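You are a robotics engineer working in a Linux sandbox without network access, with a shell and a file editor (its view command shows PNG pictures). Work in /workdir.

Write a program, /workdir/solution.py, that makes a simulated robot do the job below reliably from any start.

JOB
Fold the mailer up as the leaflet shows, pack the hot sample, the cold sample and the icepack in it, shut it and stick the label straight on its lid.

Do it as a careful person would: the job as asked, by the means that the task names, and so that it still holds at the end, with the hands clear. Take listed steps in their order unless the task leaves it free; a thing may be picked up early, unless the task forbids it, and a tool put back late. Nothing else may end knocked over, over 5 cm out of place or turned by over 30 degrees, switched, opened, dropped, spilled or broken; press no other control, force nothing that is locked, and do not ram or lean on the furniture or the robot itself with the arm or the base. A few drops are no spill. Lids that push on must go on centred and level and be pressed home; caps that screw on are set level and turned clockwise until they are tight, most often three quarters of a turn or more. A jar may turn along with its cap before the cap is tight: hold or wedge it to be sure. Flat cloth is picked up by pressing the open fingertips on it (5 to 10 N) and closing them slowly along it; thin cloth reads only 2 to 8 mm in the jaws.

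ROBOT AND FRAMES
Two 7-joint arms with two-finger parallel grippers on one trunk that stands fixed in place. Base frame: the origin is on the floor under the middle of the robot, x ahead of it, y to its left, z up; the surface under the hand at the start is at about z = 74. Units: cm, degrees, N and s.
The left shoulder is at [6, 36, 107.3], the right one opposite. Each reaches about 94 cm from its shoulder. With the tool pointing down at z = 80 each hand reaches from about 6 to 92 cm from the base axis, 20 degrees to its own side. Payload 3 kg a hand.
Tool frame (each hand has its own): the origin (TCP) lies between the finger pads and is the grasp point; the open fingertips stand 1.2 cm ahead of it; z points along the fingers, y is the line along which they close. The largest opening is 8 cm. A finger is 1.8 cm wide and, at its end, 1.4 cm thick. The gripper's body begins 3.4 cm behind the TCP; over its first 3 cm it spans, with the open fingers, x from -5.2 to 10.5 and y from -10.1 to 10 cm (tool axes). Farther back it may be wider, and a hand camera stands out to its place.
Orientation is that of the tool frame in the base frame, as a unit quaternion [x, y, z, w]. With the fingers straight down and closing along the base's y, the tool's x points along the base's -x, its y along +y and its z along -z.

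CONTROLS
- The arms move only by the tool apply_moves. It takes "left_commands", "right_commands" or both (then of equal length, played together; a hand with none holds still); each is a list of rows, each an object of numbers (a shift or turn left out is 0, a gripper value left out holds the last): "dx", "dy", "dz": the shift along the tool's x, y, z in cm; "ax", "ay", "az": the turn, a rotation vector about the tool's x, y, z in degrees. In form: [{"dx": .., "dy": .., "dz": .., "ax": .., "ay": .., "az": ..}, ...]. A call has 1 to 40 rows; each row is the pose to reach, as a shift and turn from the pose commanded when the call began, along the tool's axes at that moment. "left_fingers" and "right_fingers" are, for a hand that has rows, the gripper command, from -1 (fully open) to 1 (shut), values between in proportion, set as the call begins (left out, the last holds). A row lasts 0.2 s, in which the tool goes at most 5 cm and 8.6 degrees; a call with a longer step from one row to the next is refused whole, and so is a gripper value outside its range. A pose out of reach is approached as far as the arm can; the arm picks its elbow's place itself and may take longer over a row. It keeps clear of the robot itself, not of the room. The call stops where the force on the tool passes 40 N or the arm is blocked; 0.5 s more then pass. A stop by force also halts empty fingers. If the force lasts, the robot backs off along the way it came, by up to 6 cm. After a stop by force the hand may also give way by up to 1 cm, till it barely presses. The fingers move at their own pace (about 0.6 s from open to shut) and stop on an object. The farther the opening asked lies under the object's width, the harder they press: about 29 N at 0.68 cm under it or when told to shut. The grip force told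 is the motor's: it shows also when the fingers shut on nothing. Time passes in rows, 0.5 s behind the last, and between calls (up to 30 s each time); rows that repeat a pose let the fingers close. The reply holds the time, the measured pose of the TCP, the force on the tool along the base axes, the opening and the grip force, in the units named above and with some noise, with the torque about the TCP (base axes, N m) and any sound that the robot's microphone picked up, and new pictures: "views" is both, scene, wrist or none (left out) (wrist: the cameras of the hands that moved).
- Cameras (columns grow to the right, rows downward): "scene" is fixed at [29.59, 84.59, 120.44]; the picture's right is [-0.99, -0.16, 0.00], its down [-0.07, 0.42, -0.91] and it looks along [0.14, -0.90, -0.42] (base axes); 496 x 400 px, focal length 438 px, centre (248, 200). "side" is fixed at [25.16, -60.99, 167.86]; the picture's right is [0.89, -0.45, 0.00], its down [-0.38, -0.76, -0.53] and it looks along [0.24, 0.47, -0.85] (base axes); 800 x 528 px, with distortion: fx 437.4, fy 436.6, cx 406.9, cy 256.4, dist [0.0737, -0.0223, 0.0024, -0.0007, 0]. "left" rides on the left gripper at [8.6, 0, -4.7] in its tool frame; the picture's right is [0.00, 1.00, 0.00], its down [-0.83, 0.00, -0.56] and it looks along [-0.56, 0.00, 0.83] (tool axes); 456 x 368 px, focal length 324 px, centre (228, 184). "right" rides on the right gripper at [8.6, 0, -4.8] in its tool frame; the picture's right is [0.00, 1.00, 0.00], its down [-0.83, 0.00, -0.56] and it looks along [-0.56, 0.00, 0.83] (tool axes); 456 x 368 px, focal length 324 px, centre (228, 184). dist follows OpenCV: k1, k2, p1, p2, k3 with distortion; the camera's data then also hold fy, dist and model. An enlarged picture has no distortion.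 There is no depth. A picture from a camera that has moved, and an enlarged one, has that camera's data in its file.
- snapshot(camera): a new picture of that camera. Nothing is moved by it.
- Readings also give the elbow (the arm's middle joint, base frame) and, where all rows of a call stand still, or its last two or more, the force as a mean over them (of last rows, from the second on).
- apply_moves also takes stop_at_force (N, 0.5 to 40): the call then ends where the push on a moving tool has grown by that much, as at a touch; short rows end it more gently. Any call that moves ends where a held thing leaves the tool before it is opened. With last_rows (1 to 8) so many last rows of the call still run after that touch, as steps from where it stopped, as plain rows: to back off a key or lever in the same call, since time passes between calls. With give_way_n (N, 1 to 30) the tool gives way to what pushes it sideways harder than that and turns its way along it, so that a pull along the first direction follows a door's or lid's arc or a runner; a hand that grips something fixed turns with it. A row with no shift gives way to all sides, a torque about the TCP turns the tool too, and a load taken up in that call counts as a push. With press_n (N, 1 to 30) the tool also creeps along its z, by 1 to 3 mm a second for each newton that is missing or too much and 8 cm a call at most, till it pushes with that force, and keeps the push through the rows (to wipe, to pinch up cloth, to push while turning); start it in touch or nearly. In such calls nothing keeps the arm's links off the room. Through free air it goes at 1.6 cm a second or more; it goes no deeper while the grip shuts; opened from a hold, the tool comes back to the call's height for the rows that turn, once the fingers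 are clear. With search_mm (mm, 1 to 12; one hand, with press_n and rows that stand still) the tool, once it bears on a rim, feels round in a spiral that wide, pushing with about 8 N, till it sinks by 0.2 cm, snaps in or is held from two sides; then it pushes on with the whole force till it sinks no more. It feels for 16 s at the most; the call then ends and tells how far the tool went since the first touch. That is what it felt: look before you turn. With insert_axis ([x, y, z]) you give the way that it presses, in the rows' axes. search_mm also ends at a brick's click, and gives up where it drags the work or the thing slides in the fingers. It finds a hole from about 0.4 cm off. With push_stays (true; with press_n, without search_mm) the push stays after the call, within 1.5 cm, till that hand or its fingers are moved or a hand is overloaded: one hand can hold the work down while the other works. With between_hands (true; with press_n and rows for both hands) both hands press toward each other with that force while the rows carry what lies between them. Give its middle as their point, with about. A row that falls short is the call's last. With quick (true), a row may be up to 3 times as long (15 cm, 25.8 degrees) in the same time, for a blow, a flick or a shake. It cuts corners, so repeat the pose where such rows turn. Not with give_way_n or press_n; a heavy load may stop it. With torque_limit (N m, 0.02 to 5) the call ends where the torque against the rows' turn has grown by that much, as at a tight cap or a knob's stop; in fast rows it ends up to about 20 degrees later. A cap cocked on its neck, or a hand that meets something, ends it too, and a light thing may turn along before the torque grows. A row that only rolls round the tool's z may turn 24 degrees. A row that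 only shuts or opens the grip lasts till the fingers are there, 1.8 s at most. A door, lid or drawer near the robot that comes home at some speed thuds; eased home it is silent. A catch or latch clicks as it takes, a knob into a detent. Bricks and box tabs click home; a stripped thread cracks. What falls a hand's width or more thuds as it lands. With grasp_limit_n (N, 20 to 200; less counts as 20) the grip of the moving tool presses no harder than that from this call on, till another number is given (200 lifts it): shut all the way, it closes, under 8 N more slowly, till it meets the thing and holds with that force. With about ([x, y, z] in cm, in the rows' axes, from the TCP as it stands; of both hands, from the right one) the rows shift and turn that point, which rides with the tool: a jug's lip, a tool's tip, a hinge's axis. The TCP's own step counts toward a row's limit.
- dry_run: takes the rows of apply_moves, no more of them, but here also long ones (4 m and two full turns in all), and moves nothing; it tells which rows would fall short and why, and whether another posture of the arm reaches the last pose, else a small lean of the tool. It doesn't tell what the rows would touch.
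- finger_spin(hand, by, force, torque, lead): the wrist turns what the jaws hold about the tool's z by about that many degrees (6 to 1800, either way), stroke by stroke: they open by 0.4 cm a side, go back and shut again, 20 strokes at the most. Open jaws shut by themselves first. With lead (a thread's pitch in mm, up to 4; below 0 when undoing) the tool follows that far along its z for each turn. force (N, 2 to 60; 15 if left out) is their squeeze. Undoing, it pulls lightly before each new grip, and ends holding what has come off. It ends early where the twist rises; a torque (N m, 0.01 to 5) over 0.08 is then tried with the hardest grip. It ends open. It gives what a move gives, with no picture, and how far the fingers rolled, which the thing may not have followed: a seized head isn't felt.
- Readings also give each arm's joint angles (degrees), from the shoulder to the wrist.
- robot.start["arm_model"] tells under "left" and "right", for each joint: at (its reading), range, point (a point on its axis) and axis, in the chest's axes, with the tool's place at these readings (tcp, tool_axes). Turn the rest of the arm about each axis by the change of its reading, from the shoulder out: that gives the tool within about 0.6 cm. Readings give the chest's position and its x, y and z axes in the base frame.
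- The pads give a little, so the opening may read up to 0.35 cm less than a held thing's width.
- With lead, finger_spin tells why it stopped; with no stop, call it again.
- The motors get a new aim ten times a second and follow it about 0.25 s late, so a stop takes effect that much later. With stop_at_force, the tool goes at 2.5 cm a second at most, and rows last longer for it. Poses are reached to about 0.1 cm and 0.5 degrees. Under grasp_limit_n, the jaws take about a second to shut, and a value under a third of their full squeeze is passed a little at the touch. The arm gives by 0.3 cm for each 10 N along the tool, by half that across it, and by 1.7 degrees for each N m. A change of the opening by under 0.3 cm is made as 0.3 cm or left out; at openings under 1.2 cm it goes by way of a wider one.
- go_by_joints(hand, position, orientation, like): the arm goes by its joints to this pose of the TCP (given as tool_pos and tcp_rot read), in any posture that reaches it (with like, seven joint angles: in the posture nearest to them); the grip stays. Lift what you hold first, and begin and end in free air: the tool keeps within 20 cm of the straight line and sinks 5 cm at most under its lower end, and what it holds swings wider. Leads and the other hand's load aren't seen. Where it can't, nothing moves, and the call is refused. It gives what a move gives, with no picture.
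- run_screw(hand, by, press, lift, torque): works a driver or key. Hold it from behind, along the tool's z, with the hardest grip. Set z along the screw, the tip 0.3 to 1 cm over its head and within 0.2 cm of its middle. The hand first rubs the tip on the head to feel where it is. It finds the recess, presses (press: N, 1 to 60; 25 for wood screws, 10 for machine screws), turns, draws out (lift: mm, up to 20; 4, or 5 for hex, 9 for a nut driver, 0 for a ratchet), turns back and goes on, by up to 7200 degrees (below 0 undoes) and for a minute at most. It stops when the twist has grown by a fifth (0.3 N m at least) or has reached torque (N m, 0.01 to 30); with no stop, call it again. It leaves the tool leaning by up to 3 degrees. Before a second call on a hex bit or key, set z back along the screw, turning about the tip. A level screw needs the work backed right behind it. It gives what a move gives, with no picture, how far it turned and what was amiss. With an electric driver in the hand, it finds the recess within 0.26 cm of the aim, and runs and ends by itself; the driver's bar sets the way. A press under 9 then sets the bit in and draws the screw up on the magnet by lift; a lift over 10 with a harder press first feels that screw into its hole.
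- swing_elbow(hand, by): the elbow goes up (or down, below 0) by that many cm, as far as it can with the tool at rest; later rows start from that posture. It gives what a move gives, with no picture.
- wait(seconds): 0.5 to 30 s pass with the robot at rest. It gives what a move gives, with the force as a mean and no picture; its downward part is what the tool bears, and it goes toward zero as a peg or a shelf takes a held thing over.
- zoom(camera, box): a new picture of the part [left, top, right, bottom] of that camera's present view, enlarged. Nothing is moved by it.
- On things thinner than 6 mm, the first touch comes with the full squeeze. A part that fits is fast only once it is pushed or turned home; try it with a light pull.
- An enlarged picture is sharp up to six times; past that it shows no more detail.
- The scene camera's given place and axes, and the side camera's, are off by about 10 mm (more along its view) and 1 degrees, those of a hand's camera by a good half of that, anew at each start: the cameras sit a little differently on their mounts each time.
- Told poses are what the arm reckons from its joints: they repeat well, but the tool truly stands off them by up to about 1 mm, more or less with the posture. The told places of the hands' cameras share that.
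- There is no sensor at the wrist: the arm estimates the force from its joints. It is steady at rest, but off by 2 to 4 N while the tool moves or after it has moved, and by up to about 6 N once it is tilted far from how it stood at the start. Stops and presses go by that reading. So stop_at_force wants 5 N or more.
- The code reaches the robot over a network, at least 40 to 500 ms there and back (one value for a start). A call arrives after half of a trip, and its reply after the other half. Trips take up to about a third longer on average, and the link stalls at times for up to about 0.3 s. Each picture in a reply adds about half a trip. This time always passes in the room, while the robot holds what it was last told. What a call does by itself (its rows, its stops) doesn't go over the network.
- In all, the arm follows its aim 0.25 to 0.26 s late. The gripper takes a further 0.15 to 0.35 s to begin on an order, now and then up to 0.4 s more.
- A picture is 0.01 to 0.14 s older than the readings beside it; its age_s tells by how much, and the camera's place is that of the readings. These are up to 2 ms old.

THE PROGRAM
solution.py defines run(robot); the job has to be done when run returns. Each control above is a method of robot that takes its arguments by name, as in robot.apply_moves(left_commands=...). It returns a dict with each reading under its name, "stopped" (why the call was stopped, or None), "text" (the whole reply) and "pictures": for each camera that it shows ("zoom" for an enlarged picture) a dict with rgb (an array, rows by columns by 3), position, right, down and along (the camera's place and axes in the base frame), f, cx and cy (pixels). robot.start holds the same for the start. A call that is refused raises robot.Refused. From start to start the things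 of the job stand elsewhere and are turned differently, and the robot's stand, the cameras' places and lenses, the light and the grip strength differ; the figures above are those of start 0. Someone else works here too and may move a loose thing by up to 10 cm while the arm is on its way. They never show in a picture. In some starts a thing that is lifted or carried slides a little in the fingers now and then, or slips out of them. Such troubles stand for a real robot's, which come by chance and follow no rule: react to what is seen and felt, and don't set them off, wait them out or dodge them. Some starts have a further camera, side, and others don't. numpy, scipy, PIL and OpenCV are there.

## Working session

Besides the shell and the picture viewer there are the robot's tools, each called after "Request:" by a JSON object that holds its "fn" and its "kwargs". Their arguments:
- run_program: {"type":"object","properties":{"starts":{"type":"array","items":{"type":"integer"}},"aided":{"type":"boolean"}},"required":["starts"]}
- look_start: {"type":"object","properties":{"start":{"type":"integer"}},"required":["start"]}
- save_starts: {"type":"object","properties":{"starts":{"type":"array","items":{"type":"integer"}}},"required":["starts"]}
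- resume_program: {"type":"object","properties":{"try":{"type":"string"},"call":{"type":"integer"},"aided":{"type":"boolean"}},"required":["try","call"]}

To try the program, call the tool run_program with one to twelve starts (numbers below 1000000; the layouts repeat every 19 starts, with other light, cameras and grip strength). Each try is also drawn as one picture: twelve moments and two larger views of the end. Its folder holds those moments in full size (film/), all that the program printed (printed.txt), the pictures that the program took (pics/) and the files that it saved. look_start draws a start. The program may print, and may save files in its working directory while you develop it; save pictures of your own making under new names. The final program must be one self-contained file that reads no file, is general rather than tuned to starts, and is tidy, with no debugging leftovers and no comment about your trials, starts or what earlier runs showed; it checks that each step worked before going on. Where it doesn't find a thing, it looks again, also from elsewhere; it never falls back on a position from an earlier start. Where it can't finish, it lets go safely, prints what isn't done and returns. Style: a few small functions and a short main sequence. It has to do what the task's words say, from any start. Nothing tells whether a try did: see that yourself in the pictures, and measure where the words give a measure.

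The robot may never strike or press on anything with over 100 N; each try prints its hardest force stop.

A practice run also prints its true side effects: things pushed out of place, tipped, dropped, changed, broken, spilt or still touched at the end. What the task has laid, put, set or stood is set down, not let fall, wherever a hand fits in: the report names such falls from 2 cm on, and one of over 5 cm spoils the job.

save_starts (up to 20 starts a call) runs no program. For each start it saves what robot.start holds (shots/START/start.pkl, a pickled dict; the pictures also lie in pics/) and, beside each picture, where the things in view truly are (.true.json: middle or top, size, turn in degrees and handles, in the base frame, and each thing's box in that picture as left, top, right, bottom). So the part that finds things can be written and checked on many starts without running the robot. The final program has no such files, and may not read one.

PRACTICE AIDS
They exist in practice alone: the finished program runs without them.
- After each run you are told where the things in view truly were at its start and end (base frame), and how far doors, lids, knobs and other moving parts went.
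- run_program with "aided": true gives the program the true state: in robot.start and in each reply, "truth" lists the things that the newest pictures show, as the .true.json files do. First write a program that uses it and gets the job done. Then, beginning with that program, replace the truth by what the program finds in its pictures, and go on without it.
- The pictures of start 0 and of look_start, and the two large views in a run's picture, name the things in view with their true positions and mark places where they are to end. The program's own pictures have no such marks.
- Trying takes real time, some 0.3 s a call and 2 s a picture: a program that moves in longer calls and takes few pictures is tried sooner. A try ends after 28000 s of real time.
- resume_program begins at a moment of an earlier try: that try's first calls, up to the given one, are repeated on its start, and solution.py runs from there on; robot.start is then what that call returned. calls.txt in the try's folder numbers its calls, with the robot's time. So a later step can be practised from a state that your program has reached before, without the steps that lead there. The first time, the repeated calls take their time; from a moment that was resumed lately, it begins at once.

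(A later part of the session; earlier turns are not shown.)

Request:
{"fn": "run_program", "kwargs": {"starts": [57,58,59,60,61,62,63,64,65,66,67,68]}}

```text
start 57: the program ran to its end; ended at 500 s after 255 calls; force stops 0; side effects: none; picture: runs/124_start57/film.png
truly, at the start (base frame, cm): mailer middle [39.8, -4.2, 74.1], turned -117.0 degrees; hot sample middle [46.4, 27.9, 75.2], turned 55.0 degrees; mailer inside top [40.1, -4.4, 74.3], turned -117.0 degrees; cold sample middle [40.0, 31.9, 75.2], turned 58.0 degrees; icepack middle [33.7, 35.8, 75.2], turned 61.0 degrees; label middle [46.8, -46.4, 81.5], turned -66.0 degrees; sample tray middle [40.0, 31.9, 74.4], turned 58.0 degrees; mailer right lid wing middle [50.4, -22.7, 74.1], turned to 0.0 degrees (shut 90.0, open 0.0); mailer tuck flap middle [63.2, -16.4, 74.1], turned to -0.0 degrees (shut 90.0, open 0.0); mailer lid middle [55.7, -12.4, 74.1], turned to -0.0 degrees (shut 90.0, open 0.0); mailer left inner wall middle [49.2, 13.9, 74.1], turned to 0.0 degrees (shut 90.0, open 0.0); mailer right back ear middle [41.9, -19.5, 74.1], turned to 0.0 degrees (shut 90.0, open 0.0); mailer back wall middle [47.8, -8.4, 74.1], turned to -0.0 degrees (shut 90.0, open 0.0); mailer left wall top middle [47.6, 10.9, 74.1], turned to 0.0 degrees (shut 90.0, open 0.0); label feeder middle [49.8, -45.0, 77.7], turned -66.0 degrees; mailer left front ear middle [37.7, 11.1, 74.1], turned to -0.0 degrees (shut 90.0, open 0.0)
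truly, at the end (base frame, cm): mailer middle [46.0, 0.1, 74.1], turned -89.0 degrees; hot sample middle [46.3, -5.0, 75.1], turned -178.0 degrees; mailer inside top [46.4, 0.1, 74.3], turned -89.0 degrees; cold sample middle [45.8, 0.0, 75.1], turned -180.0 degrees; icepack middle [45.5, 5.3, 75.1], turned -179.0 degrees; label middle [46.0, -1.9, 80.4], turned -89.0 degrees; mailer right wall top middle [46.2, -9.9, 80.5], turned to 83.5 degrees (shut 90.0, open 0.0); mailer left wall top middle [45.8, 10.1, 80.5], turned to 81.9 degrees (shut 90.0, open 0.0); mailer right outer wall middle [46.2, -10.3, 77.3], turned to 89.6 degrees (shut 90.0, open 0.0); mailer right front ear middle [42.8, -10.0, 77.2], turned to 89.5 degrees (shut 90.0, open 0.0); mailer left outer wall middle [45.8, 10.4, 77.3], turned to 89.6 degrees (shut 90.0, open 0.0); mailer right lid wing middle [46.2, -8.6, 77.9], turned to 103.1 degrees (shut 90.0, open 0.0); mailer right inner wall middle [46.2, -9.6, 77.4], turned to 95.8 degrees (shut 90.0, open 0.0); mailer left lid wing middle [45.9, 8.8, 77.9], turned to 100.7 degrees (shut 90.0, open 0.0); mailer left inner wall middle [45.8, 9.7, 77.4], turned to 97.4 degrees (shut 90.0, open 0.0); mailer left front ear middle [42.5, 10.0, 77.2], turned to 89.5 degrees (shut 90.0, open 0.0)
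truly, parts that move: mailer right lid wing turns from 90 (shut) to 0 (open) degrees: 0 at the start, -0.7 to 172 on the way, 103.1 at the end; mailer tuck flap turns from 90 (shut) to 0 (open) degrees: -0 at the start, -0.3 to 118.4 on the way, 88.1 at the end; mailer lid turns from 90 (shut) to 0 (open) degrees: -0 at the start, -39.6 to 91.5 on the way, 91.5 at the end; mailer left inner wall turns from 90 (shut) to 0 (open) degrees: 0 at the start, 0 to 109.2 on the way, 97.4 at the end; mailer right back ear turns from 90 (shut) to 0 (open) degrees: 0 at the start, 0 to 154.5 on the way, 89.5 at the end; mailer back wall turns from 90 (shut) to 0 (open) degrees: -0 at the start, -0 to 138.3 on the way, 90.8 at the end; mailer left wall top turns from 90 (shut) to 0 (open) degrees: 0 at the start, 0 to 99.6 on the way, 81.9 at the end; mailer left front ear turns from 90 (shut) to 0 (open) degrees: -0 at the start, -0 to 169.2 on the way, 89.5 at the end

start 58: the program ran to its end; ended at 519 s after 266 calls; force stops 0; side effects: none; picture: runs/124_start58/film.png
truly, at the start (base frame, cm): mailer middle [55.2, 0.8, 74.1], turned -144.0 degrees; hot sample middle [47.3, 24.8, 75.2], turned -53.0 degrees; mailer inside top [55.5, 0.5, 74.3], turned -144.0 degrees; cold sample middle [53.1, 29.5, 75.2], turned -50.0 degrees; icepack middle [58.8, 34.3, 75.2], turned -47.0 degrees; label middle [56.6, -38.3, 81.5], turned -110.0 degrees; mailer back wall middle [60.5, -6.5, 74.1], turned to -0.0 degrees (shut 90.0, open 0.0); mailer lid middle [65.7, -13.7, 74.1], turned to -0.0 degrees (shut 90.0, open 0.0); mailer right back ear middle [50.2, -13.8, 74.1], turned to 0.0 degrees (shut 90.0, open 0.0); mailer right lid wing middle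 [56.4, -20.5, 74.1], turned to 0.0 degrees (shut 90.0, open 0.0); mailer tuck flap middle [70.7, -20.7, 74.1], turned to -0.0 degrees (shut 90.0, open 0.0); mailer right outer wall middle [44.3, -7.1, 74.1], turned to -0.0 degrees (shut 90.0, open 0.0); mailer left lid wing middle [75.1, -7.1, 74.1], turned to 0.0 degrees (shut 90.0, open 0.0); mailer left back ear middle [70.7, 1.0, 74.1], turned to 0.0 degrees (shut 90.0, open 0.0); mailer right wall top middle [41.4, -9.1, 74.1], turned to 0.0 degrees (shut 90.0, open 0.0); sample tray middle [53.1, 29.5, 74.4], turned -50.0 degrees
truly, at the end (base frame, cm): mailer middle [45.8, -2.0, 74.1], turned -91.0 degrees; hot sample middle [45.4, -7.1, 75.1], turned 0.0 degrees; mailer inside top [46.2, -2.0, 74.3], turned -91.0 degrees; cold sample middle [45.4, -2.2, 75.1], turned 0.0 degrees; icepack middle [45.0, 3.1, 75.1], turned 1.0 degrees; label middle [45.9, -4.0, 80.4], turned -93.0 degrees; mailer left wall top middle [46.0, 8.0, 80.5], turned to 88.3 degrees (shut 90.0, open 0.0); mailer right wall top middle [45.6, -12.0, 80.4], turned to 91.3 degrees (shut 90.0, open 0.0); mailer left outer wall middle [46.0, 8.4, 77.3], turned to 89.6 degrees (shut 90.0, open 0.0); mailer right outer wall middle [45.6, -12.3, 77.3], turned to 89.6 degrees (shut 90.0, open 0.0); mailer left lid wing middle [46.0, 6.8, 77.9], turned to 100.7 degrees (shut 90.0, open 0.0); mailer left front ear middle [42.7, 8.1, 77.2], turned to 89.5 degrees (shut 90.0, open 0.0); mailer left inner wall middle [46.0, 7.7, 77.4], turned to 91.0 degrees (shut 90.0, open 0.0); mailer right lid wing middle [45.8, -10.6, 77.9], turned to 103.1 degrees (shut 90.0, open 0.0); mailer right front ear middle [42.3, -11.9, 77.2], turned to 89.5 degrees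 (shut 90.0, open 0.0); mailer right inner wall middle [45.7, -11.6, 77.3], turned to 88.0 degrees (shut 90.0, open 0.0)
truly, parts that move: mailer back wall turns from 90 (shut) to 0 (open) degrees: -0 at the start, -0 to 138 on the way, 90.9 at the end; mailer lid turns from 90 (shut) to 0 (open) degrees: -0 at the start, -40 to 91.5 on the way, 91.4 at the end; mailer right back ear turns from 90 (shut) to 0 (open) degrees: 0 at the start, 0 to 162.4 on the way, 89.5 at the end; mailer right lid wing turns from 90 (shut) to 0 (open) degrees: 0 at the start, -1.5 to 172 on the way, 103.1 at the end; mailer tuck flap turns from 90 (shut) to 0 (open) degrees: -0 at the start, -0.7 to 118.7 on the way, 88.2 at the end; mailer right outer wall turns from 90 (shut) to 0 (open) degrees: -0 at the start, -1.1 to 90.4 on the way, 89.6 at the end; mailer left lid wing turns from 90 (shut) to 0 (open) degrees: 0 at the start, -0.9 to 172 on the way, 100.7 at the end; mailer left back ear turns from 90 (shut) to 0 (open) degrees: 0 at the start, -0.2 to 159.4 on the way, 89.5 at the end

start 59: the program ran to its end; ended at 540 s after 254 calls; force stops 0; side effects: none; picture: runs/124_start59/film.png
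truly, at the start (base frame, cm): mailer middle [41.0, -11.1, 74.1], turned -100.0 degrees; hot sample middle [47.9, 28.8, 75.2], turned 68.0 degrees; mailer inside top [41.4, -11.2, 74.3], turned -100.0 degrees; cold sample middle [40.8, 31.2, 75.2], turned 71.0 degrees; icepack middle [33.7, 33.6, 75.2], turned 74.0 degrees; label middle [47.0, -46.6, 81.5], turned -74.0 degrees; mailer back wall middle [49.9, -12.8, 74.1], turned to -0.0 degrees (shut 90.0, open 0.0); mailer right back ear middle [47.5, -25.2, 74.1], turned to 0.0 degrees (shut 90.0, open 0.0); mailer lid middle [58.7, -14.4, 74.1], turned to -0.0 degrees (shut 90.0, open 0.0); mailer right lid wing middle [56.6, -25.8, 74.1], turned to 0.0 degrees (shut 90.0, open 0.0); mailer right outer wall middle [38.5, -24.4, 74.1], turned to -0.0 degrees (shut 90.0, open 0.0); sample tray middle [40.8, 31.2, 74.4], turned 71.0 degrees; mailer right wall top middle [37.9, -27.8, 74.1], turned to 0.0 degrees (shut 90.0, open 0.0); mailer left back ear middle [52.1, -0.4, 74.1], turned to 0.0 degrees (shut 90.0, open 0.0); mailer tuck flap middle [67.0, -16.0, 74.1], turned to -0.0 degrees (shut 90.0, open 0.0); mailer left lid wing middle [60.8, -3.1, 74.1], turned to 0.0 degrees (shut 90.0, open 0.0)
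truly, at the end (base frame, cm): mailer middle [47.1, -0.2, 74.1], turned -92.0 degrees; hot sample middle [47.0, -5.4, 75.1], turned 178.0 degrees; mailer inside top [47.5, -0.2, 74.3], turned -92.0 degrees; cold sample middle [46.7, -0.3, 75.1], turned 178.0 degrees; icepack middle [46.4, 5.1, 75.1], turned 179.0 degrees; label middle [47.0, -2.2, 80.4], turned -92.0 degrees; mailer right wall top middle [46.7, -10.2, 80.5], turned to 83.1 degrees (shut 90.0, open 0.0); mailer left wall top middle [47.4, 9.8, 80.5], turned to 82.9 degrees (shut 90.0, open 0.0); mailer right outer wall middle [46.7, -10.5, 77.3], turned to 89.6 degrees (shut 90.0, open 0.0); mailer right lid wing middle [46.8, -8.8, 77.9], turned to 103.1 degrees (shut 90.0, open 0.0); mailer right inner wall middle [46.7, -9.8, 77.4], turned to 96.2 degrees (shut 90.0, open 0.0); mailer right front ear middle [43.4, -10.1, 77.2], turned to 89.5 degrees (shut 90.0, open 0.0); mailer left outer wall middle [47.4, 10.2, 77.3], turned to 89.6 degrees (shut 90.0, open 0.0); mailer left front ear middle [44.1, 10.0, 77.2], turned to 89.5 degrees (shut 90.0, open 0.0); mailer right back ear middle [49.9, -10.3, 77.1], turned to 89.5 degrees (shut 90.0, open 0.0); mailer left lid wing middle [47.5, 8.6, 77.9], turned to 101.0 degrees (shut 90.0, open 0.0)
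truly, parts that move: mailer back wall turns from 90 (shut) to 0 (open) degrees: -0 at the start, -0 to 138.3 on the way, 90.9 at the end; mailer right back ear turns from 90 (shut) to 0 (open) degrees: 0 at the start, 0 to 152.5 on the way, 89.5 at the end; mailer lid turns from 90 (shut) to 0 (open) degrees: -0 at the start, -40.4 to 91.5 on the way, 91.4 at the end; mailer right lid wing turns from 90 (shut) to 0 (open) degrees: 0 at the start, -0.5 to 172 on the way, 103.1 at the end; mailer right outer wall turns from 90 (shut) to 0 (open) degrees: -0 at the start, -0.5 to 90.4 on the way, 89.6 at the end; mailer right wall top turns from 90 (shut) to 0 (open) degrees: 0 at the start, 0 to 99.5 on the way, 83.1 at the end; mailer left back ear turns from 90 (shut) to 0 (open) degrees: 0 at the start, -0.4 to 161 on the way, 89.5 at the end; mailer tuck flap turns from 90 (shut) to 0 (open) degrees: -0 at the start, -0.3 to 119 on the way, 88.2 at the end

start 60: the program ran to its end; ended at 527 s after 252 calls; force stops 0; side effects: none; picture: runs/124_start60/film.png
truly, at the start (base frame, cm): mailer middle [50.0, 1.9, 74.1], turned -124.0 degrees; hot sample middle [54.6, 34.7, 75.2], turned 76.0 degrees; mailer inside top [50.3, 1.7, 74.3], turned -124.0 degrees; cold sample middle [47.2, 36.1, 75.2], turned 79.0 degrees; icepack middle [39.9, 37.5, 75.2], turned 82.0 degrees; label middle [58.4, -32.2, 81.5], turned -110.0 degrees; mailer right outer wall middle [42.5, -9.3, 74.1], turned to -0.0 degrees (shut 90.0, open 0.0); mailer back wall middle [57.5, -3.1, 74.1], turned to -0.0 degrees (shut 90.0, open 0.0); mailer right back ear middle [50.4, -13.5, 74.1], turned to 0.0 degrees (shut 90.0, open 0.0); mailer right wall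 top middle [40.6, -12.2, 74.1], turned to 0.0 degrees (shut 90.0, open 0.0); mailer front wall middle [42.5, 6.9, 74.1], turned to 0.0 degrees (shut 90.0, open 0.0); mailer right front ear middle [35.6, -3.7, 74.1], turned to -0.0 degrees (shut 90.0, open 0.0); sample tray middle [47.2, 36.1, 74.4], turned 79.0 degrees; mailer right inner wall middle [38.7, -15.1, 74.1], turned to 0.0 degrees (shut 90.0, open 0.0); mailer lid middle [64.9, -8.0, 74.1], turned to -0.0 degrees (shut 90.0, open 0.0); mailer right lid wing middle [58.6, -17.7, 74.1], turned to 0.0 degrees (shut 90.0, open 0.0)
truly, at the end (base frame, cm): mailer middle [45.8, 0.5, 74.1], turned -89.0 degrees; hot sample middle [46.2, -4.6, 75.1], turned -179.0 degrees; mailer inside top [46.2, 0.5, 74.3], turned -89.0 degrees; cold sample middle [46.1, 0.3, 75.1], turned -180.0 degrees; icepack middle [45.7, 5.9, 75.1], turned -177.0 degrees; label middle [45.3, -1.5, 80.4], turned -89.0 degrees; mailer left wall top middle [45.6, 10.5, 80.5], turned to 89.1 degrees (shut 90.0, open 0.0); mailer right wall top middle [46.0, -9.6, 80.5], turned to 90.0 degrees (shut 90.0, open 0.0); mailer left outer wall middle [45.6, 10.8, 77.3], turned to 89.6 degrees (shut 90.0, open 0.0); mailer right outer wall middle [46.0, -9.9, 77.3], turned to 89.6 degrees (shut 90.0, open 0.0); mailer left lid wing middle [45.7, 9.2, 77.9], turned to 100.9 degrees (shut 90.0, open 0.0); mailer right front ear middle [42.7, -9.6, 77.2], turned to 89.5 degrees (shut 90.0, open 0.0); mailer right lid wing middle [46.0, -8.2, 77.9], turned to 103.1 degrees (shut 90.0, open 0.0); mailer left inner wall middle [45.6, 10.1, 77.4], turned to 90.2 degrees (shut 90.0, open 0.0); mailer left front ear middle [42.3, 10.4, 77.2], turned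 to 89.5 degrees (shut 90.0, open 0.0); mailer right inner wall middle [46.0, -9.2, 77.4], turned to 89.3 degrees (shut 90.0, open 0.0)
truly, parts that move: mailer right outer wall turns from 90 (shut) to 0 (open) degrees: -0 at the start, -0.5 to 90.4 on the way, 89.6 at the end; mailer back wall turns from 90 (shut) to 0 (open) degrees: -0 at the start, -0 to 138 on the way, 90.8 at the end; mailer right back ear turns from 90 (shut) to 0 (open) degrees: 0 at the start, 0 to 155.2 on the way, 89.5 at the end; mailer right wall top turns from 90 (shut) to 0 (open) degrees: 0 at the start, 0 to 99.4 on the way, 90 at the end; mailer front wall turns from 90 (shut) to 0 (open) degrees: 0 at the start, 0 to 92.3 on the way, 89.3 at the end; mailer right front ear turns from 90 (shut) to 0 (open) degrees: -0 at the start, -0 to 159.1 on the way, 89.5 at the end; mailer right inner wall turns from 90 (shut) to 0 (open) degrees: 0 at the start, 0 to 106.9 on the way, 89.3 at the end; mailer lid turns from 90 (shut) to 0 (open) degrees: -0 at the start, -40.4 to 91.5 on the way, 91.5 at the end

start 61: the program ran to its end; ended at 477 s after 253 calls; force stops 1, the hardest at 40 N; side effects: none; picture: runs/124_start61/film.png
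truly, at the start (base frame, cm): mailer middle [41.0, 8.3, 74.1], turned -61.0 degrees; hot sample middle [43.4, 41.9, 75.2], turned -109.0 degrees; mailer inside top [41.4, 8.5, 74.3], turned -61.0 degrees; cold sample middle [50.6, 39.8, 75.2], turned -106.0 degrees; icepack middle [57.8, 37.7, 75.2], turned -103.0 degrees; label middle [46.2, -32.1, 81.5], turned -100.0 degrees; mailer right outer wall middle [47.5, -3.6, 74.1], turned to -0.0 degrees (shut 90.0, open 0.0); mailer right back ear middle [54.9, 1.5, 74.1], turned to 0.0 degrees (shut 90.0, open 0.0); mailer right wall top middle [49.2, -6.6, 74.1], turned to 0.0 degrees (shut 90.0, open 0.0); mailer right inner wall middle [50.8, -9.6, 74.1], turned to 0.0 degrees (shut 90.0, open 0.0); mailer back wall middle [49.0, 12.6, 74.1], turned to -0.0 degrees (shut 90.0, open 0.0); mailer right front ear middle [39.3, -7.1, 74.1], turned to -0.0 degrees (shut 90.0, open 0.0); mailer right lid wing middle [62.4, 6.8, 74.1], turned to 0.0 degrees (shut 90.0, open 0.0); mailer front wall middle [33.1, 4.0, 74.1], turned to 0.0 degrees (shut 90.0, open 0.0); mailer lid middle [56.8, 16.9, 74.1], turned to -0.0 degrees (shut 90.0, open 0.0); sample tray middle [50.6, 39.8, 74.4], turned -106.0 degrees
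truly, at the end (base frame, cm): mailer middle [45.7, 0.6, 74.1], turned -90.0 degrees; hot sample middle [45.9, -4.5, 75.1], turned 1.0 degrees; mailer inside top [46.1, 0.6, 74.3], turned -90.0 degrees; cold sample middle [45.6, 0.7, 75.1], turned 2.0 degrees; icepack middle [45.4, 5.8, 75.1], turned 2.0 degrees; label middle [45.6, -1.4, 80.4], turned -91.0 degrees; mailer left wall top middle [45.6, 10.6, 80.5], turned to 84.7 degrees (shut 90.0, open 0.0); mailer right wall top middle [45.8, -9.4, 80.5], turned to 88.8 degrees (shut 90.0, open 0.0); label feeder middle [49.5, -32.7, 77.7], turned -100.0 degrees; mailer left outer wall middle [45.6, 11.0, 77.3], turned to 89.6 degrees (shut 90.0, open 0.0); mailer left lid wing middle [45.7, 9.4, 77.9], turned to 100.5 degrees (shut 90.0, open 0.0); mailer right outer wall middle [45.8, -9.7, 77.3], turned to 89.6 degrees (shut 90.0, open 0.0); mailer left inner wall middle [45.6, 10.3, 77.4], turned to 94.7 degrees (shut 90.0, open 0.0); mailer left front ear middle [42.3, 10.6, 77.2], turned to 89.5 degrees (shut 90.0, open 0.0); mailer right lid wing middle [45.9, -8.0, 77.9], turned to 103.1 degrees (shut 90.0, open 0.0); mailer right inner wall middle [45.8, -9.0, 77.4], turned to 90.6 degrees (shut 90.0, open 0.0)
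truly, parts that move: mailer right outer wall turns from 90 (shut) to 0 (open) degrees: -0 at the start, -0.6 to 90.4 on the way, 89.6 at the end; mailer right back ear turns from 90 (shut) to 0 (open) degrees: 0 at the start, 0 to 152.7 on the way, 89.5 at the end; mailer right wall top turns from 90 (shut) to 0 (open) degrees: 0 at the start, 0 to 99.6 on the way, 88.8 at the end; mailer right inner wall turns from 90 (shut) to 0 (open) degrees: 0 at the start, 0 to 106.8 on the way, 90.6 at the end; mailer back wall turns from 90 (shut) to 0 (open) degrees: -0 at the start, -0 to 138.4 on the way, 91 at the end; mailer right front ear turns from 90 (shut) to 0 (open) degrees: -0 at the start, -0 to 157.9 on the way, 89.5 at the end; mailer right lid wing turns from 90 (shut) to 0 (open) degrees: 0 at the start, -0.4 to 172 on the way, 103.1 at the end; mailer front wall turns from 90 (shut) to 0 (open) degrees: 0 at the start, 0 to 92.3 on the way, 89.3 at the end

start 62: the program ran to its end; ended at 579 s after 254 calls; force stops 0; side effects: none; picture: runs/124_start62/film.png
truly, at the start (base frame, cm): mailer middle [48.7, -4.1, 74.1], turned -107.0 degrees; hot sample middle [54.5, 27.4, 75.2], turned 17.0 degrees; mailer inside top [49.1, -4.2, 74.3], turned -107.0 degrees; cold sample middle [52.0, 34.5, 75.2], turned 20.0 degrees; icepack middle [49.4, 41.6, 75.2], turned 23.0 degrees; label middle [58.7, -43.6, 81.5], turned -121.0 degrees; sample tray middle [52.0, 34.5, 74.4], turned 20.0 degrees; mailer right back ear middle [53.5, -18.8, 74.1], turned to 0.0 degrees (shut 90.0, open 0.0); mailer back wall middle [57.4, -6.8, 74.1], turned to -0.0 degrees (shut 90.0, open 0.0); mailer right outer wall middle [44.7, -17.0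, 74.1], turned to -0.0 degrees (shut 90.0, open 0.0); mailer right lid wing middle [62.5, -20.4, 74.1], turned to 0.0 degrees (shut 90.0, open 0.0); mailer left inner wall middle [54.8, 15.4, 74.1], turned to 0.0 degrees (shut 90.0, open 0.0); mailer lid middle [65.9, -9.4, 74.1], turned to -0.0 degrees (shut 90.0, open 0.0); mailer right wall top middle [43.7, -20.3, 74.1], turned to 0.0 degrees (shut 90.0, open 0.0); mailer left wall top middle [53.7, 12.1, 74.1], turned to 0.0 degrees (shut 90.0, open 0.0); mailer right inner wall middle [42.7, -23.6, 74.1], turned to 0.0 degrees (shut 90.0, open 0.0)
truly, at the end (base frame, cm): mailer middle [47.2, 0.7, 74.1], turned -91.0 degrees; hot sample middle [47.2, -4.9, 75.1], turned 0.0 degrees; mailer inside top [47.6, 0.7, 74.3], turned -91.0 degrees; cold sample middle [47.0, 0.2, 75.1], turned 0.0 degrees; icepack middle [46.8, 5.4, 75.1], turned -178.0 degrees; label middle [47.2, -1.2, 80.4], turned -92.0 degrees; mailer left wall top middle [47.3, 10.7, 80.5], turned to 82.0 degrees (shut 90.0, open 0.0); mailer right wall top middle [47.0, -9.3, 80.5], turned to 83.4 degrees (shut 90.0, open 0.0); mailer left outer wall middle [47.3, 11.1, 77.3], turned to 89.6 degrees (shut 90.0, open 0.0); mailer left front ear middle [44.0, 10.8, 77.2], turned to 89.5 degrees (shut 90.0, open 0.0); mailer left lid wing middle [47.4, 9.5, 77.9], turned to 101.3 degrees (shut 90.0, open 0.0); mailer left inner wall middle [47.3, 10.4, 77.4], turned to 97.3 degrees (shut 90.0, open 0.0); mailer right outer wall middle [47.0, -9.6, 77.3], turned to 89.6 degrees (shut 90.0, open 0.0); mailer right lid wing middle [47.1, -7.9, 77.9], turned to 103.1 degrees (shut 90.0, open 0.0); mailer right inner wall middle [47.0, -8.9, 77.4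], turned to 95.9 degrees (shut 90.0, open 0.0); mailer right front ear middle [43.7, -9.2, 77.2], turned to 89.5 degrees (shut 90.0, open 0.0)
truly, parts that move: mailer right back ear turns from 90 (shut) to 0 (open) degrees: 0 at the start, 0 to 152.8 on the way, 89.5 at the end; mailer back wall turns from 90 (shut) to 0 (open) degrees: -0 at the start, -0 to 138.2 on the way, 90.9 at the end; mailer right outer wall turns from 90 (shut) to 0 (open) degrees: -0 at the start, -0.7 to 90.4 on the way, 89.6 at the end; mailer right lid wing turns from 90 (shut) to 0 (open) degrees: 0 at the start, -1.1 to 172 on the way, 103.1 at the end; mailer left inner wall turns from 90 (shut) to 0 (open) degrees: 0 at the start, 0 to 110.4 on the way, 97.3 at the end; mailer lid turns from 90 (shut) to 0 (open) degrees: -0 at the start, -40.7 to 91.5 on the way, 91.4 at the end; mailer right wall top turns from 90 (shut) to 0 (open) degrees: 0 at the start, 0 to 98.5 on the way, 83.4 at the end; mailer left wall top turns from 90 (shut) to 0 (open) degrees: 0 at the start, 0 to 99.3 on the way, 82 at the end

start 63: the program ran to its end; ended at 500 s after 259 calls; force stops 0; side effects: none; picture: runs/124_start63/film.png
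truly, at the start (base frame, cm): mailer middle [49.0, -3.7, 74.1], turned -80.0 degrees; hot sample middle [56.5, 39.3, 75.2], turned 95.0 degrees; mailer inside top [49.4, -3.6, 74.3], turned -80.0 degrees; cold sample middle [49.1, 38.2, 75.2], turned 98.0 degrees; icepack middle [41.7, 37.1, 75.2], turned 101.0 degrees; label middle [63.1, -39.0, 81.5], turned -88.0 degrees; mailer right lid wing middle [68.7, -12.0, 74.1], turned to 0.0 degrees (shut 90.0, open 0.0); mailer right back ear middle [59.9, -14.6, 74.1], turned to 0.0 degrees (shut 90.0, open 0.0); mailer lid middle [66.7, -0.7, 74.1], turned to -0.0 degrees (shut 90.0, open 0.0); mailer right outer wall middle [51.3, -17.0, 74.1], turned to -0.0 degrees (shut 90.0, open 0.0); mailer right wall top middle [51.9, -20.5, 74.1], turned to 0.0 degrees (shut 90.0, open 0.0); mailer back wall middle [57.9, -2.2, 74.1], turned to -0.0 degrees (shut 90.0, open 0.0); mailer right inner wall middle [52.5, -23.8, 74.1], turned to 0.0 degrees (shut 90.0, open 0.0); mailer tuck flap middle [75.1, 0.8, 74.1], turned to -0.0 degrees (shut 90.0, open 0.0); sample tray middle [49.1, 38.2, 74.4], turned 98.0 degrees; label feeder middle [66.4, -38.8, 77.7], turned -88.0 degrees
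truly, at the end (base frame, cm): mailer middle [45.8, 0.4, 74.1], turned -91.0 degrees; hot sample middle [45.6, -5.3, 75.1], turned 178.0 degrees; mailer inside top [46.2, 0.4, 74.3], turned -91.0 degrees; cold sample middle [45.6, -0.1, 75.1], turned 178.0 degrees; icepack middle [45.0, 5.1, 75.1], turned 180.0 degrees; label middle [45.6, -1.5, 80.4], turned -93.0 degrees; mailer left wall top middle [46.0, 10.4, 80.5], turned to 80.6 degrees (shut 90.0, open 0.0); mailer right wall top middle [45.6, -9.6, 80.5], turned to 80.4 degrees (shut 90.0, open 0.0); mailer left outer wall middle [46.0, 10.7, 77.3], turned to 89.6 degrees (shut 90.0, open 0.0); mailer right outer wall middle [45.6, -10.0, 77.3], turned to 89.6 degrees (shut 90.0, open 0.0); mailer left lid wing middle [46.1, 9.1, 77.9], turned to 100.6 degrees (shut 90.0, open 0.0); mailer left inner wall middle [46.0, 10.0, 77.5], turned to 98.7 degrees (shut 90.0, open 0.0); mailer left front ear middle [42.7, 10.5, 77.2], turned to 89.5 degrees (shut 90.0, open 0.0); mailer right inner wall middle [45.6, -9.3, 77.5], turned to 98.9 degrees (shut 90.0, open 0.0); mailer right lid wing middle [45.7, -8.3, 77.9], turned to 103.1 degrees (shut 90.0, open 0.0); mailer right front ear middle [42.3, -9.6, 77.2], turned to 89.5 degrees (shut 90.0, open 0.0)
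truly, parts that move: mailer right lid wing turns from 90 (shut) to 0 (open) degrees: 0 at the start, -0.7 to 172 on the way, 103.1 at the end; mailer right back ear turns from 90 (shut) to 0 (open) degrees: 0 at the start, 0 to 152.5 on the way, 89.5 at the end; mailer lid turns from 90 (shut) to 0 (open) degrees: -0 at the start, -39.8 to 91.5 on the way, 91.3 at the end; mailer right outer wall turns from 90 (shut) to 0 (open) degrees: -0 at the start, -1.5 to 90.4 on the way, 89.6 at the end; mailer right wall top turns from 90 (shut) to 0 (open) degrees: 0 at the start, 0 to 98.8 on the way, 80.4 at the end; mailer back wall turns from 90 (shut) to 0 (open) degrees: -0 at the start, -0 to 137.9 on the way, 91 at the end; mailer right inner wall turns from 90 (shut) to 0 (open) degrees: 0 at the start, 0 to 110.2 on the way, 98.9 at the end; mailer tuck flap turns from 90 (shut) to 0 (open) degrees: -0 at the start, -0.2 to 118.5 on the way, 88.3 at the end

start 64: the program ran to its end; ended at 516 s after 256 calls; force stops 1, the hardest at 40 N; side effects: none; picture: runs/124_start64/film.png
truly, at the start (base frame, cm): mailer middle [51.4, -0.5, 74.1], turned -23.0 degrees; hot sample middle [43.2, 47.7, 75.2], turned -141.0 degrees; mailer inside top [51.6, -0.2, 74.3], turned -23.0 degrees; cold sample middle [48.2, 42.1, 75.2], turned -138.0 degrees; icepack middle [53.2, 36.5, 75.2], turned -135.0 degrees; label middle [57.3, -32.7, 81.5], turned -103.0 degrees; mailer right front ear middle [59.6, -13.6, 74.1], turned to -0.0 degrees (shut 90.0, open 0.0); mailer right outer wall middle [63.9, -5.8, 74.1], turned to -0.0 degrees (shut 90.0, open 0.0); mailer right wall top middle [67.1, -7.1, 74.1], turned to 0.0 degrees (shut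 90.0, open 0.0); mailer front wall middle [48.0, -8.9, 74.1], turned to 0.0 degrees (shut 90.0, open 0.0); mailer right inner wall middle [70.3, -8.4, 74.1], turned to 0.0 degrees (shut 90.0, open 0.0); mailer right back ear middle [66.5, 2.8, 74.1], turned to 0.0 degrees (shut 90.0, open 0.0); sample tray middle [48.2, 42.1, 74.4], turned -138.0 degrees; mailer back wall middle [55.0, 7.8, 74.1], turned to -0.0 degrees (shut 90.0, open 0.0); label feeder middle [60.5, -33.5, 77.7], turned -103.0 degrees; mailer left front ear middle [36.4, -3.9, 74.1], turned to -0.0 degrees (shut 90.0, open 0.0)
truly, at the end (base frame, cm): mailer middle [46.2, 0.7, 74.1], turned -91.0 degrees; hot sample middle [45.8, -4.6, 75.1], turned -2.0 degrees; mailer inside top [46.6, 0.7, 74.3], turned -91.0 degrees; cold sample middle [46.0, 0.5, 75.1], turned 0.0 degrees; icepack middle [45.7, 5.7, 75.1], turned 0.0 degrees; label middle [46.1, -1.5, 80.4], turned -92.0 degrees; mailer left wall top middle [46.5, 10.7, 80.5], turned to 81.1 degrees (shut 90.0, open 0.0); mailer right wall top middle [45.9, -9.3, 80.5], turned to 80.8 degrees (shut 90.0, open 0.0); mailer left outer wall middle [46.5, 11.1, 77.3], turned to 89.6 degrees (shut 90.0, open 0.0); mailer left lid wing middle [46.5, 9.5, 77.9], turned to 100.6 degrees (shut 90.0, open 0.0); mailer left front ear middle [43.2, 10.8, 77.2], turned to 89.5 degrees (shut 90.0, open 0.0); mailer left inner wall middle [46.5, 10.4, 77.5], turned to 98.1 degrees (shut 90.0, open 0.0); mailer right outer wall middle [45.9, -9.6, 77.3], turned to 89.6 degrees (shut 90.0, open 0.0); mailer right inner wall middle [45.9, -8.9, 77.5], turned to 98.5 degrees (shut 90.0, open 0.0); mailer right lid wing middle [46.0, -7.9, 77.9], turned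 to 103.1 degrees (shut 90.0, open 0.0); mailer right front ear middle [42.6, -9.2, 77.2], turned to 89.5 degrees (shut 90.0, open 0.0)
truly, parts that move: mailer right front ear turns from 90 (shut) to 0 (open) degrees: -0 at the start, -0 to 157.6 on the way, 89.5 at the end; mailer right outer wall turns from 90 (shut) to 0 (open) degrees: -0 at the start, -0.9 to 90.4 on the way, 89.6 at the end; mailer right wall top turns from 90 (shut) to 0 (open) degrees: 0 at the start, 0 to 99.4 on the way, 80.8 at the end; mailer front wall turns from 90 (shut) to 0 (open) degrees: 0 at the start, 0 to 92.3 on the way, 89.3 at the end; mailer right inner wall turns from 90 (shut) to 0 (open) degrees: 0 at the start, 0 to 110 on the way, 98.5 at the end; mailer right back ear turns from 90 (shut) to 0 (open) degrees: 0 at the start, 0 to 153.7 on the way, 89.5 at the end; mailer back wall turns from 90 (shut) to 0 (open) degrees: -0 at the start, -0 to 138.1 on the way, 91 at the end; mailer left front ear turns from 90 (shut) to 0 (open) degrees: -0 at the start, -0 to 170.1 on the way, 89.5 at the end

start 65: the program ran to its end; ended at 526 s after 262 calls; force stops 0; side effects: none; picture: runs/124_start65/film.png
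truly, at the start (base frame, cm): mailer middle [41.1, 2.6, 74.1], turned -116.0 degrees; hot sample middle [59.9, 36.3, 75.2], turned 69.0 degrees; mailer inside top [41.5, 2.4, 74.3], turned -116.0 degrees; cold sample middle [52.8, 38.7, 75.2], turned 72.0 degrees; icepack middle [45.7, 41.1, 75.2], turned 75.0 degrees; label middle [53.0, -35.6, 81.5], turned -83.0 degrees; mailer right lid wing middle [52.4, -15.6, 74.1], turned to 0.0 degrees (shut 90.0, open 0.0); sample tray middle [52.8, 38.7, 74.4], turned 72.0 degrees; mailer lid middle [57.3, -5.2, 74.1], turned to -0.0 degrees (shut 90.0, open 0.0); mailer tuck flap middle [65.0, -8.9, 74.1], turned to -0.0 degrees (shut 90.0, open 0.0); mailer right back ear middle [43.7, -12.6, 74.1], turned to 0.0 degrees (shut 90.0, open 0.0); mailer back wall middle [49.3, -1.3, 74.1], turned to -0.0 degrees (shut 90.0, open 0.0); mailer left inner wall middle [50.0, 21.0, 74.1], turned to 0.0 degrees (shut 90.0, open 0.0); mailer left lid wing middle [62.4, 5.2, 74.1], turned to 0.0 degrees (shut 90.0, open 0.0); label feeder middle [56.2, -35.2, 77.7], turned -83.0 degrees; mailer left wall top middle [48.5, 17.9, 74.1], turned to 0.0 degrees (shut 90.0, open 0.0)
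truly, at the end (base frame, cm): mailer middle [45.7, 0.2, 74.1], turned -91.0 degrees; hot sample middle [46.1, -4.9, 75.1], turned 179.0 degrees; mailer inside top [46.1, 0.2, 74.3], turned -91.0 degrees; cold sample middle [46.1, 0.2, 75.1], turned 178.0 degrees; icepack middle [45.8, 5.3, 75.1], turned 179.0 degrees; label middle [45.8, -1.8, 80.4], turned -90.0 degrees; mailer left wall top middle [45.8, 10.2, 80.5], turned to 80.8 degrees (shut 90.0, open 0.0); mailer right wall top middle [45.6, -9.8, 80.5], turned to 83.2 degrees (shut 90.0, open 0.0); mailer right outer wall middle [45.6, -10.2, 77.3], turned to 89.6 degrees (shut 90.0, open 0.0); mailer left outer wall middle [45.8, 10.5, 77.3], turned to 89.6 degrees (shut 90.0, open 0.0); mailer left lid wing middle [45.9, 8.9, 77.9], turned to 100.7 degrees (shut 90.0, open 0.0); mailer right lid wing middle [45.7, -8.5, 77.9], turned to 103.1 degrees (shut 90.0, open 0.0); mailer left inner wall middle [45.8, 9.8, 77.5], turned to 98.5 degrees (shut 90.0, open 0.0); mailer right inner wall middle [45.6, -9.5, 77.4], turned to 96.1 degrees (shut 90.0, open 0.0); mailer left front ear middle [42.5, 10.2, 77.2], turned to 89.5 degrees (shut 90.0, open 0.0); mailer right front ear middle [42.3, -9.8, 77.2], turned to 89.5 degrees (shut 90.0, open 0.0)
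truly, parts that move: mailer right lid wing turns from 90 (shut) to 0 (open) degrees: 0 at the start, -1 to 172 on the way, 103.1 at the end; mailer lid turns from 90 (shut) to 0 (open) degrees: -0 at the start, -39.8 to 91.5 on the way, 91.5 at the end; mailer tuck flap turns from 90 (shut) to 0 (open) degrees: -0 at the start, -0 to 118.7 on the way, 88.1 at the end; mailer right back ear turns from 90 (shut) to 0 (open) degrees: 0 at the start, 0 to 156.1 on the way, 89.5 at the end; mailer back wall turns from 90 (shut) to 0 (open) degrees: -0 at the start, -0 to 138.2 on the way, 90.8 at the end; mailer left inner wall turns from 90 (shut) to 0 (open) degrees: 0 at the start, 0 to 111.6 on the way, 98.5 at the end; mailer left lid wing turns from 90 (shut) to 0 (open) degrees: 0 at the start, -0.8 to 172 on the way, 100.7 at the end; mailer left wall top turns from 90 (shut) to 0 (open) degrees: 0 at the start, 0 to 99.2 on the way, 80.8 at the end

start 66: the program ran to its end; ended at 490 s after 256 calls; force stops 0; side effects: none; picture: runs/124_start66/film.png
truly, at the start (base frame, cm): mailer middle [40.4, 1.6, 74.1], turned -109.0 degrees; hot sample middle [52.0, 47.3, 75.2], turned -161.0 degrees; mailer inside top [40.7, 1.4, 74.3], turned -109.0 degrees; cold sample middle [54.8, 40.3, 75.2], turned -158.0 degrees; icepack middle [57.5, 33.3, 75.2], turned -155.0 degrees; label middle [48.4, -36.0, 81.5], turned -92.0 degrees; mailer left inner wall middle [47.2, 20.8, 74.1], turned to 0.0 degrees (shut 90.0, open 0.0); mailer left wall top middle [46.0, 17.6, 74.1], turned to 0.0 degrees (shut 90.0, open 0.0); mailer back wall middle [48.9, -1.5, 74.1], turned to -0.0 degrees (shut 90.0, open 0.0); mailer right outer wall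 middle [35.9, -11.2, 74.1], turned to -0.0 degrees (shut 90.0, open 0.0); mailer right back ear middle [44.6, -13.3, 74.1], turned to 0.0 degrees (shut 90.0, open 0.0); mailer left outer wall middle [44.9, 14.3, 74.1], turned to -0.0 degrees (shut 90.0, open 0.0); mailer right wall top middle [34.7, -14.5, 74.1], turned to 0.0 degrees (shut 90.0, open 0.0); mailer left front ear middle [36.2, 16.4, 74.1], turned to -0.0 degrees (shut 90.0, open 0.0); mailer front wall middle [31.9, 4.6, 74.1], turned to 0.0 degrees (shut 90.0, open 0.0); sample tray middle [54.8, 40.3, 74.4], turned -158.0 degrees
truly, at the end (base frame, cm): mailer middle [46.3, 0.3, 74.1], turned -91.0 degrees; hot sample middle [45.9, -4.7, 75.1], turned 180.0 degrees; mailer inside top [46.7, 0.3, 74.3], turned -91.0 degrees; cold sample middle [45.7, 0.1, 75.1], turned 0.0 degrees; icepack middle [45.8, 5.5, 75.1], turned 0.0 degrees; label middle [46.2, -1.7, 80.4], turned -91.0 degrees; mailer left wall top middle [46.5, 10.4, 80.5], turned to 82.2 degrees (shut 90.0, open 0.0); mailer right wall top middle [46.1, -9.7, 80.5], turned to 83.3 degrees (shut 90.0, open 0.0); mailer left outer wall middle [46.5, 10.7, 77.3], turned to 89.6 degrees (shut 90.0, open 0.0); mailer right outer wall middle [46.1, -10.0, 77.3], turned to 89.6 degrees (shut 90.0, open 0.0); mailer left front ear middle [43.1, 10.4, 77.2], turned to 89.5 degrees (shut 90.0, open 0.0); mailer left lid wing middle [46.5, 9.1, 77.9], turned to 101.1 degrees (shut 90.0, open 0.0); mailer left inner wall middle [46.5, 10.0, 77.4], turned to 97.1 degrees (shut 90.0, open 0.0); mailer right front ear middle [42.8, -9.6, 77.2], turned to 89.5 degrees (shut 90.0, open 0.0); mailer right lid wing middle [46.2, -8.3, 77.9], turned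 to 103.1 degrees (shut 90.0, open 0.0); mailer right inner wall middle [46.1, -9.3, 77.4], turned to 96.0 degrees (shut 90.0, open 0.0)
truly, parts that move: mailer left inner wall turns from 90 (shut) to 0 (open) degrees: 0 at the start, 0 to 105.8 on the way, 97.1 at the end; mailer left wall top turns from 90 (shut) to 0 (open) degrees: 0 at the start, 0 to 99.7 on the way, 82.2 at the end; mailer back wall turns from 90 (shut) to 0 (open) degrees: -0 at the start, -0 to 138.2 on the way, 90.8 at the end; mailer right outer wall turns from 90 (shut) to 0 (open) degrees: -0 at the start, -1.1 to 90.4 on the way, 89.6 at the end; mailer right back ear turns from 90 (shut) to 0 (open) degrees: 0 at the start, 0 to 156.3 on the way, 89.5 at the end; mailer left outer wall turns from 90 (shut) to 0 (open) degrees: -0 at the start, -3.3 to 90.4 on the way, 89.6 at the end; mailer right wall top turns from 90 (shut) to 0 (open) degrees: 0 at the start, 0 to 99.6 on the way, 83.3 at the end; mailer left front ear turns from 90 (shut) to 0 (open) degrees: -0 at the start, -0 to 167.8 on the way, 89.5 at the end

start 67: the program ran to its end; ended at 504 s after 262 calls; force stops 0; side effects: none; picture: runs/124_start67/film.png
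truly, at the start (base frame, cm): mailer middle [45.0, 6.6, 74.1], turned -126.0 degrees; hot sample middle [41.6, 49.1, 75.2], turned -145.0 degrees; mailer inside top [45.3, 6.4, 74.3], turned -126.0 degrees; cold sample middle [46.3, 43.2, 75.2], turned -142.0 degrees; icepack middle [50.9, 37.3, 75.2], turned -139.0 degrees; label middle [54.8, -34.1, 81.5], turned -98.0 degrees; sample tray middle [46.3, 43.2, 74.4], turned -142.0 degrees; mailer left front ear middle [45.2, 22.1, 74.1], turned to -0.0 degrees (shut 90.0, open 0.0); mailer right outer wall middle [37.1, -4.3, 74.1], turned to -0.0 degrees (shut 90.0, open 0.0); mailer right back ear middle [44.8, -8.8, 74.1], turned to 0.0 degrees (shut 90.0, open 0.0); mailer right wall top middle [35.0, -7.1, 74.1], turned to 0.0 degrees (shut 90.0, open 0.0); mailer right inner wall middle [33.0, -9.9, 74.1], turned to 0.0 degrees (shut 90.0, open 0.0); mailer right front ear middle [30.4, 1.7, 74.1], turned to -0.0 degrees (shut 90.0, open 0.0); mailer left inner wall middle [57.0, 23.1, 74.1], turned to 0.0 degrees (shut 90.0, open 0.0); mailer back wall middle [52.3, 1.3, 74.1], turned to -0.0 degrees (shut 90.0, open 0.0); mailer left wall top middle [55.0, 20.4, 74.1], turned to 0.0 degrees (shut 90.0, open 0.0)
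truly, at the end (base frame, cm): mailer middle [46.2, 0.5, 74.1], turned -91.0 degrees; hot sample middle [46.0, -4.6, 75.1], turned -2.0 degrees; mailer inside top [46.6, 0.5, 74.3], turned -91.0 degrees; cold sample middle [46.0, 0.5, 75.1], turned -2.0 degrees; icepack middle [45.9, 5.6, 75.1], turned -1.0 degrees; label middle [46.2, -1.3, 80.4], turned -91.0 degrees; mailer left wall top middle [46.4, 10.5, 80.5], turned to 90.1 degrees (shut 90.0, open 0.0); mailer right wall top middle [46.0, -9.5, 80.5], turned to 90.3 degrees (shut 90.0, open 0.0); mailer right outer wall middle [46.0, -9.8, 77.3], turned to 89.6 degrees (shut 90.0, open 0.0); mailer left outer wall middle [46.4, 10.9, 77.3], turned to 89.6 degrees (shut 90.0, open 0.0); mailer left lid wing middle [46.5, 9.3, 77.9], turned to 100.7 degrees (shut 90.0, open 0.0); mailer left front ear middle [43.1, 10.6, 77.2], turned to 89.5 degrees (shut 90.0, open 0.0); mailer right lid wing middle [46.1, -8.2, 77.9], turned to 103.1 degrees (shut 90.0, open 0.0); mailer right front ear middle [42.7, -9.4, 77.2], turned to 89.5 degrees (shut 90.0, open 0.0); mailer left inner wall middle [46.4, 10.1, 77.3], turned to 89.2 degrees (shut 90.0, open 0.0); mailer right inner wall middle [46.0, -9.1, 77.3], turned to 89.0 degrees (shut 90.0, open 0.0)
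truly, parts that move: mailer left front ear turns from 90 (shut) to 0 (open) degrees: -0 at the start, -0 to 165.4 on the way, 89.5 at the end; mailer right outer wall turns from 90 (shut) to 0 (open) degrees: -0 at the start, -0.9 to 90.4 on the way, 89.6 at the end; mailer right back ear turns from 90 (shut) to 0 (open) degrees: 0 at the start, 0 to 154.2 on the way, 89.5 at the end; mailer right wall top turns from 90 (shut) to 0 (open) degrees: 0 at the start, 0 to 99.1 on the way, 90.3 at the end; mailer right inner wall turns from 90 (shut) to 0 (open) degrees: 0 at the start, 0 to 106 on the way, 89 at the end; mailer right front ear turns from 90 (shut) to 0 (open) degrees: -0 at the start, -0 to 159.2 on the way, 89.5 at the end; mailer left inner wall turns from 90 (shut) to 0 (open) degrees: 0 at the start, 0 to 106.4 on the way, 89.2 at the end; mailer back wall turns from 90 (shut) to 0 (open) degrees: -0 at the start, -0 to 138 on the way, 90.8 at the end

start 68: the program ran to its end; ended at 506 s after 252 calls; force stops 0; side effects: none; picture: runs/124_start68/film.png
truly, at the start (base frame, cm): mailer middle [52.8, -8.0, 74.1], turned -93.0 degrees; hot sample middle [55.3, 41.4, 75.2], turned -106.0 degrees; mailer inside top [53.2, -8.0, 74.3], turned -93.0 degrees; cold sample middle [62.6, 39.7, 75.2], turned -103.0 degrees; icepack middle [69.9, 38.0, 75.2], turned -100.0 degrees; label middle [60.4, -36.9, 81.5], turned -110.0 degrees; sample tray middle [62.6, 39.7, 74.4], turned -103.0 degrees; mailer right outer wall middle [52.2, -21.5, 74.1], turned to -0.0 degrees (shut 90.0, open 0.0); mailer right front ear middle [43.3, -20.2, 74.1], turned to -0.0 degrees (shut 90.0, open 0.0); mailer right wall top middle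 [52.0, -25.0, 74.1], turned to 0.0 degrees (shut 90.0, open 0.0); mailer right inner wall middle [51.9, -28.4, 74.1], turned to 0.0 degrees (shut 90.0, open 0.0); mailer front wall middle [43.8, -7.6, 74.1], turned to 0.0 degrees (shut 90.0, open 0.0); mailer right back ear middle [61.2, -21.0, 74.1], turned to 0.0 degrees (shut 90.0, open 0.0); mailer back wall middle [61.9, -8.4, 74.1], turned to -0.0 degrees (shut 90.0, open 0.0); mailer right lid wing middle [70.3, -20.4, 74.1], turned to 0.0 degrees (shut 90.0, open 0.0); label feeder middle [63.6, -38.0, 77.7], turned -110.0 degrees
truly, at the end (base frame, cm): mailer middle [46.0, 0.7, 74.1], turned -89.0 degrees; hot sample middle [46.3, -4.3, 75.1], turned 3.0 degrees; mailer inside top [46.4, 0.7, 74.3], turned -89.0 degrees; cold sample middle [46.2, 0.8, 75.1], turned 2.0 degrees; icepack middle [45.8, 6.0, 75.1], turned 3.0 degrees; label middle [46.1, -1.2, 80.5], turned -89.0 degrees; mailer left wall top middle [45.9, 10.8, 80.5], turned to 82.6 degrees (shut 90.0, open 0.0); mailer right wall top middle [46.2, -9.3, 80.5], turned to 84.5 degrees (shut 90.0, open 0.0); mailer left outer wall middle [45.9, 11.1, 77.3], turned to 89.6 degrees (shut 90.0, open 0.0); mailer left lid wing middle [46.0, 9.5, 77.9], turned to 101.2 degrees (shut 90.0, open 0.0); mailer right outer wall middle [46.2, -9.6, 77.3], turned to 89.6 degrees (shut 90.0, open 0.0); mailer left inner wall middle [45.9, 10.4, 77.4], turned to 96.7 degrees (shut 90.0, open 0.0); mailer left front ear middle [42.6, 10.7, 77.2], turned to 89.5 degrees (shut 90.0, open 0.0); mailer right lid wing middle [46.2, -7.9, 77.9], turned to 103.1 degrees (shut 90.0, open 0.0); mailer right inner wall middle [46.2, -8.9, 77.4], turned to 94.8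 degrees (shut 90.0, open 0.0); mailer left back ear middle [49.2, 10.8, 77.1], turned to 89.5 degrees (shut 90.0, open 0.0)
truly, parts that move: mailer right outer wall turns from 90 (shut) to 0 (open) degrees: -0 at the start, -0.5 to 90.4 on the way, 89.6 at the end; mailer right front ear turns from 90 (shut) to 0 (open) degrees: -0 at the start, -0 to 157.2 on the way, 89.5 at the end; mailer right wall top turns from 90 (shut) to 0 (open) degrees: 0 at the start, 0 to 98.9 on the way, 84.5 at the end; mailer right inner wall turns from 90 (shut) to 0 (open) degrees: 0 at the start, 0 to 104.3 on the way, 94.8 at the end; mailer front wall turns from 90 (shut) to 0 (open) degrees: 0 at the start, 0 to 92.3 on the way, 89.3 at the end; mailer right back ear turns from 90 (shut) to 0 (open) degrees: 0 at the start, 0 to 158 on the way, 89.5 at the end; mailer back wall turns from 90 (shut) to 0 (open) degrees: -0 at the start, -0 to 138.1 on the way, 90.8 at the end; mailer right lid wing turns from 90 (shut) to 0 (open) degrees: 0 at the start, -1.3 to 172 on the way, 103.1 at the end
```

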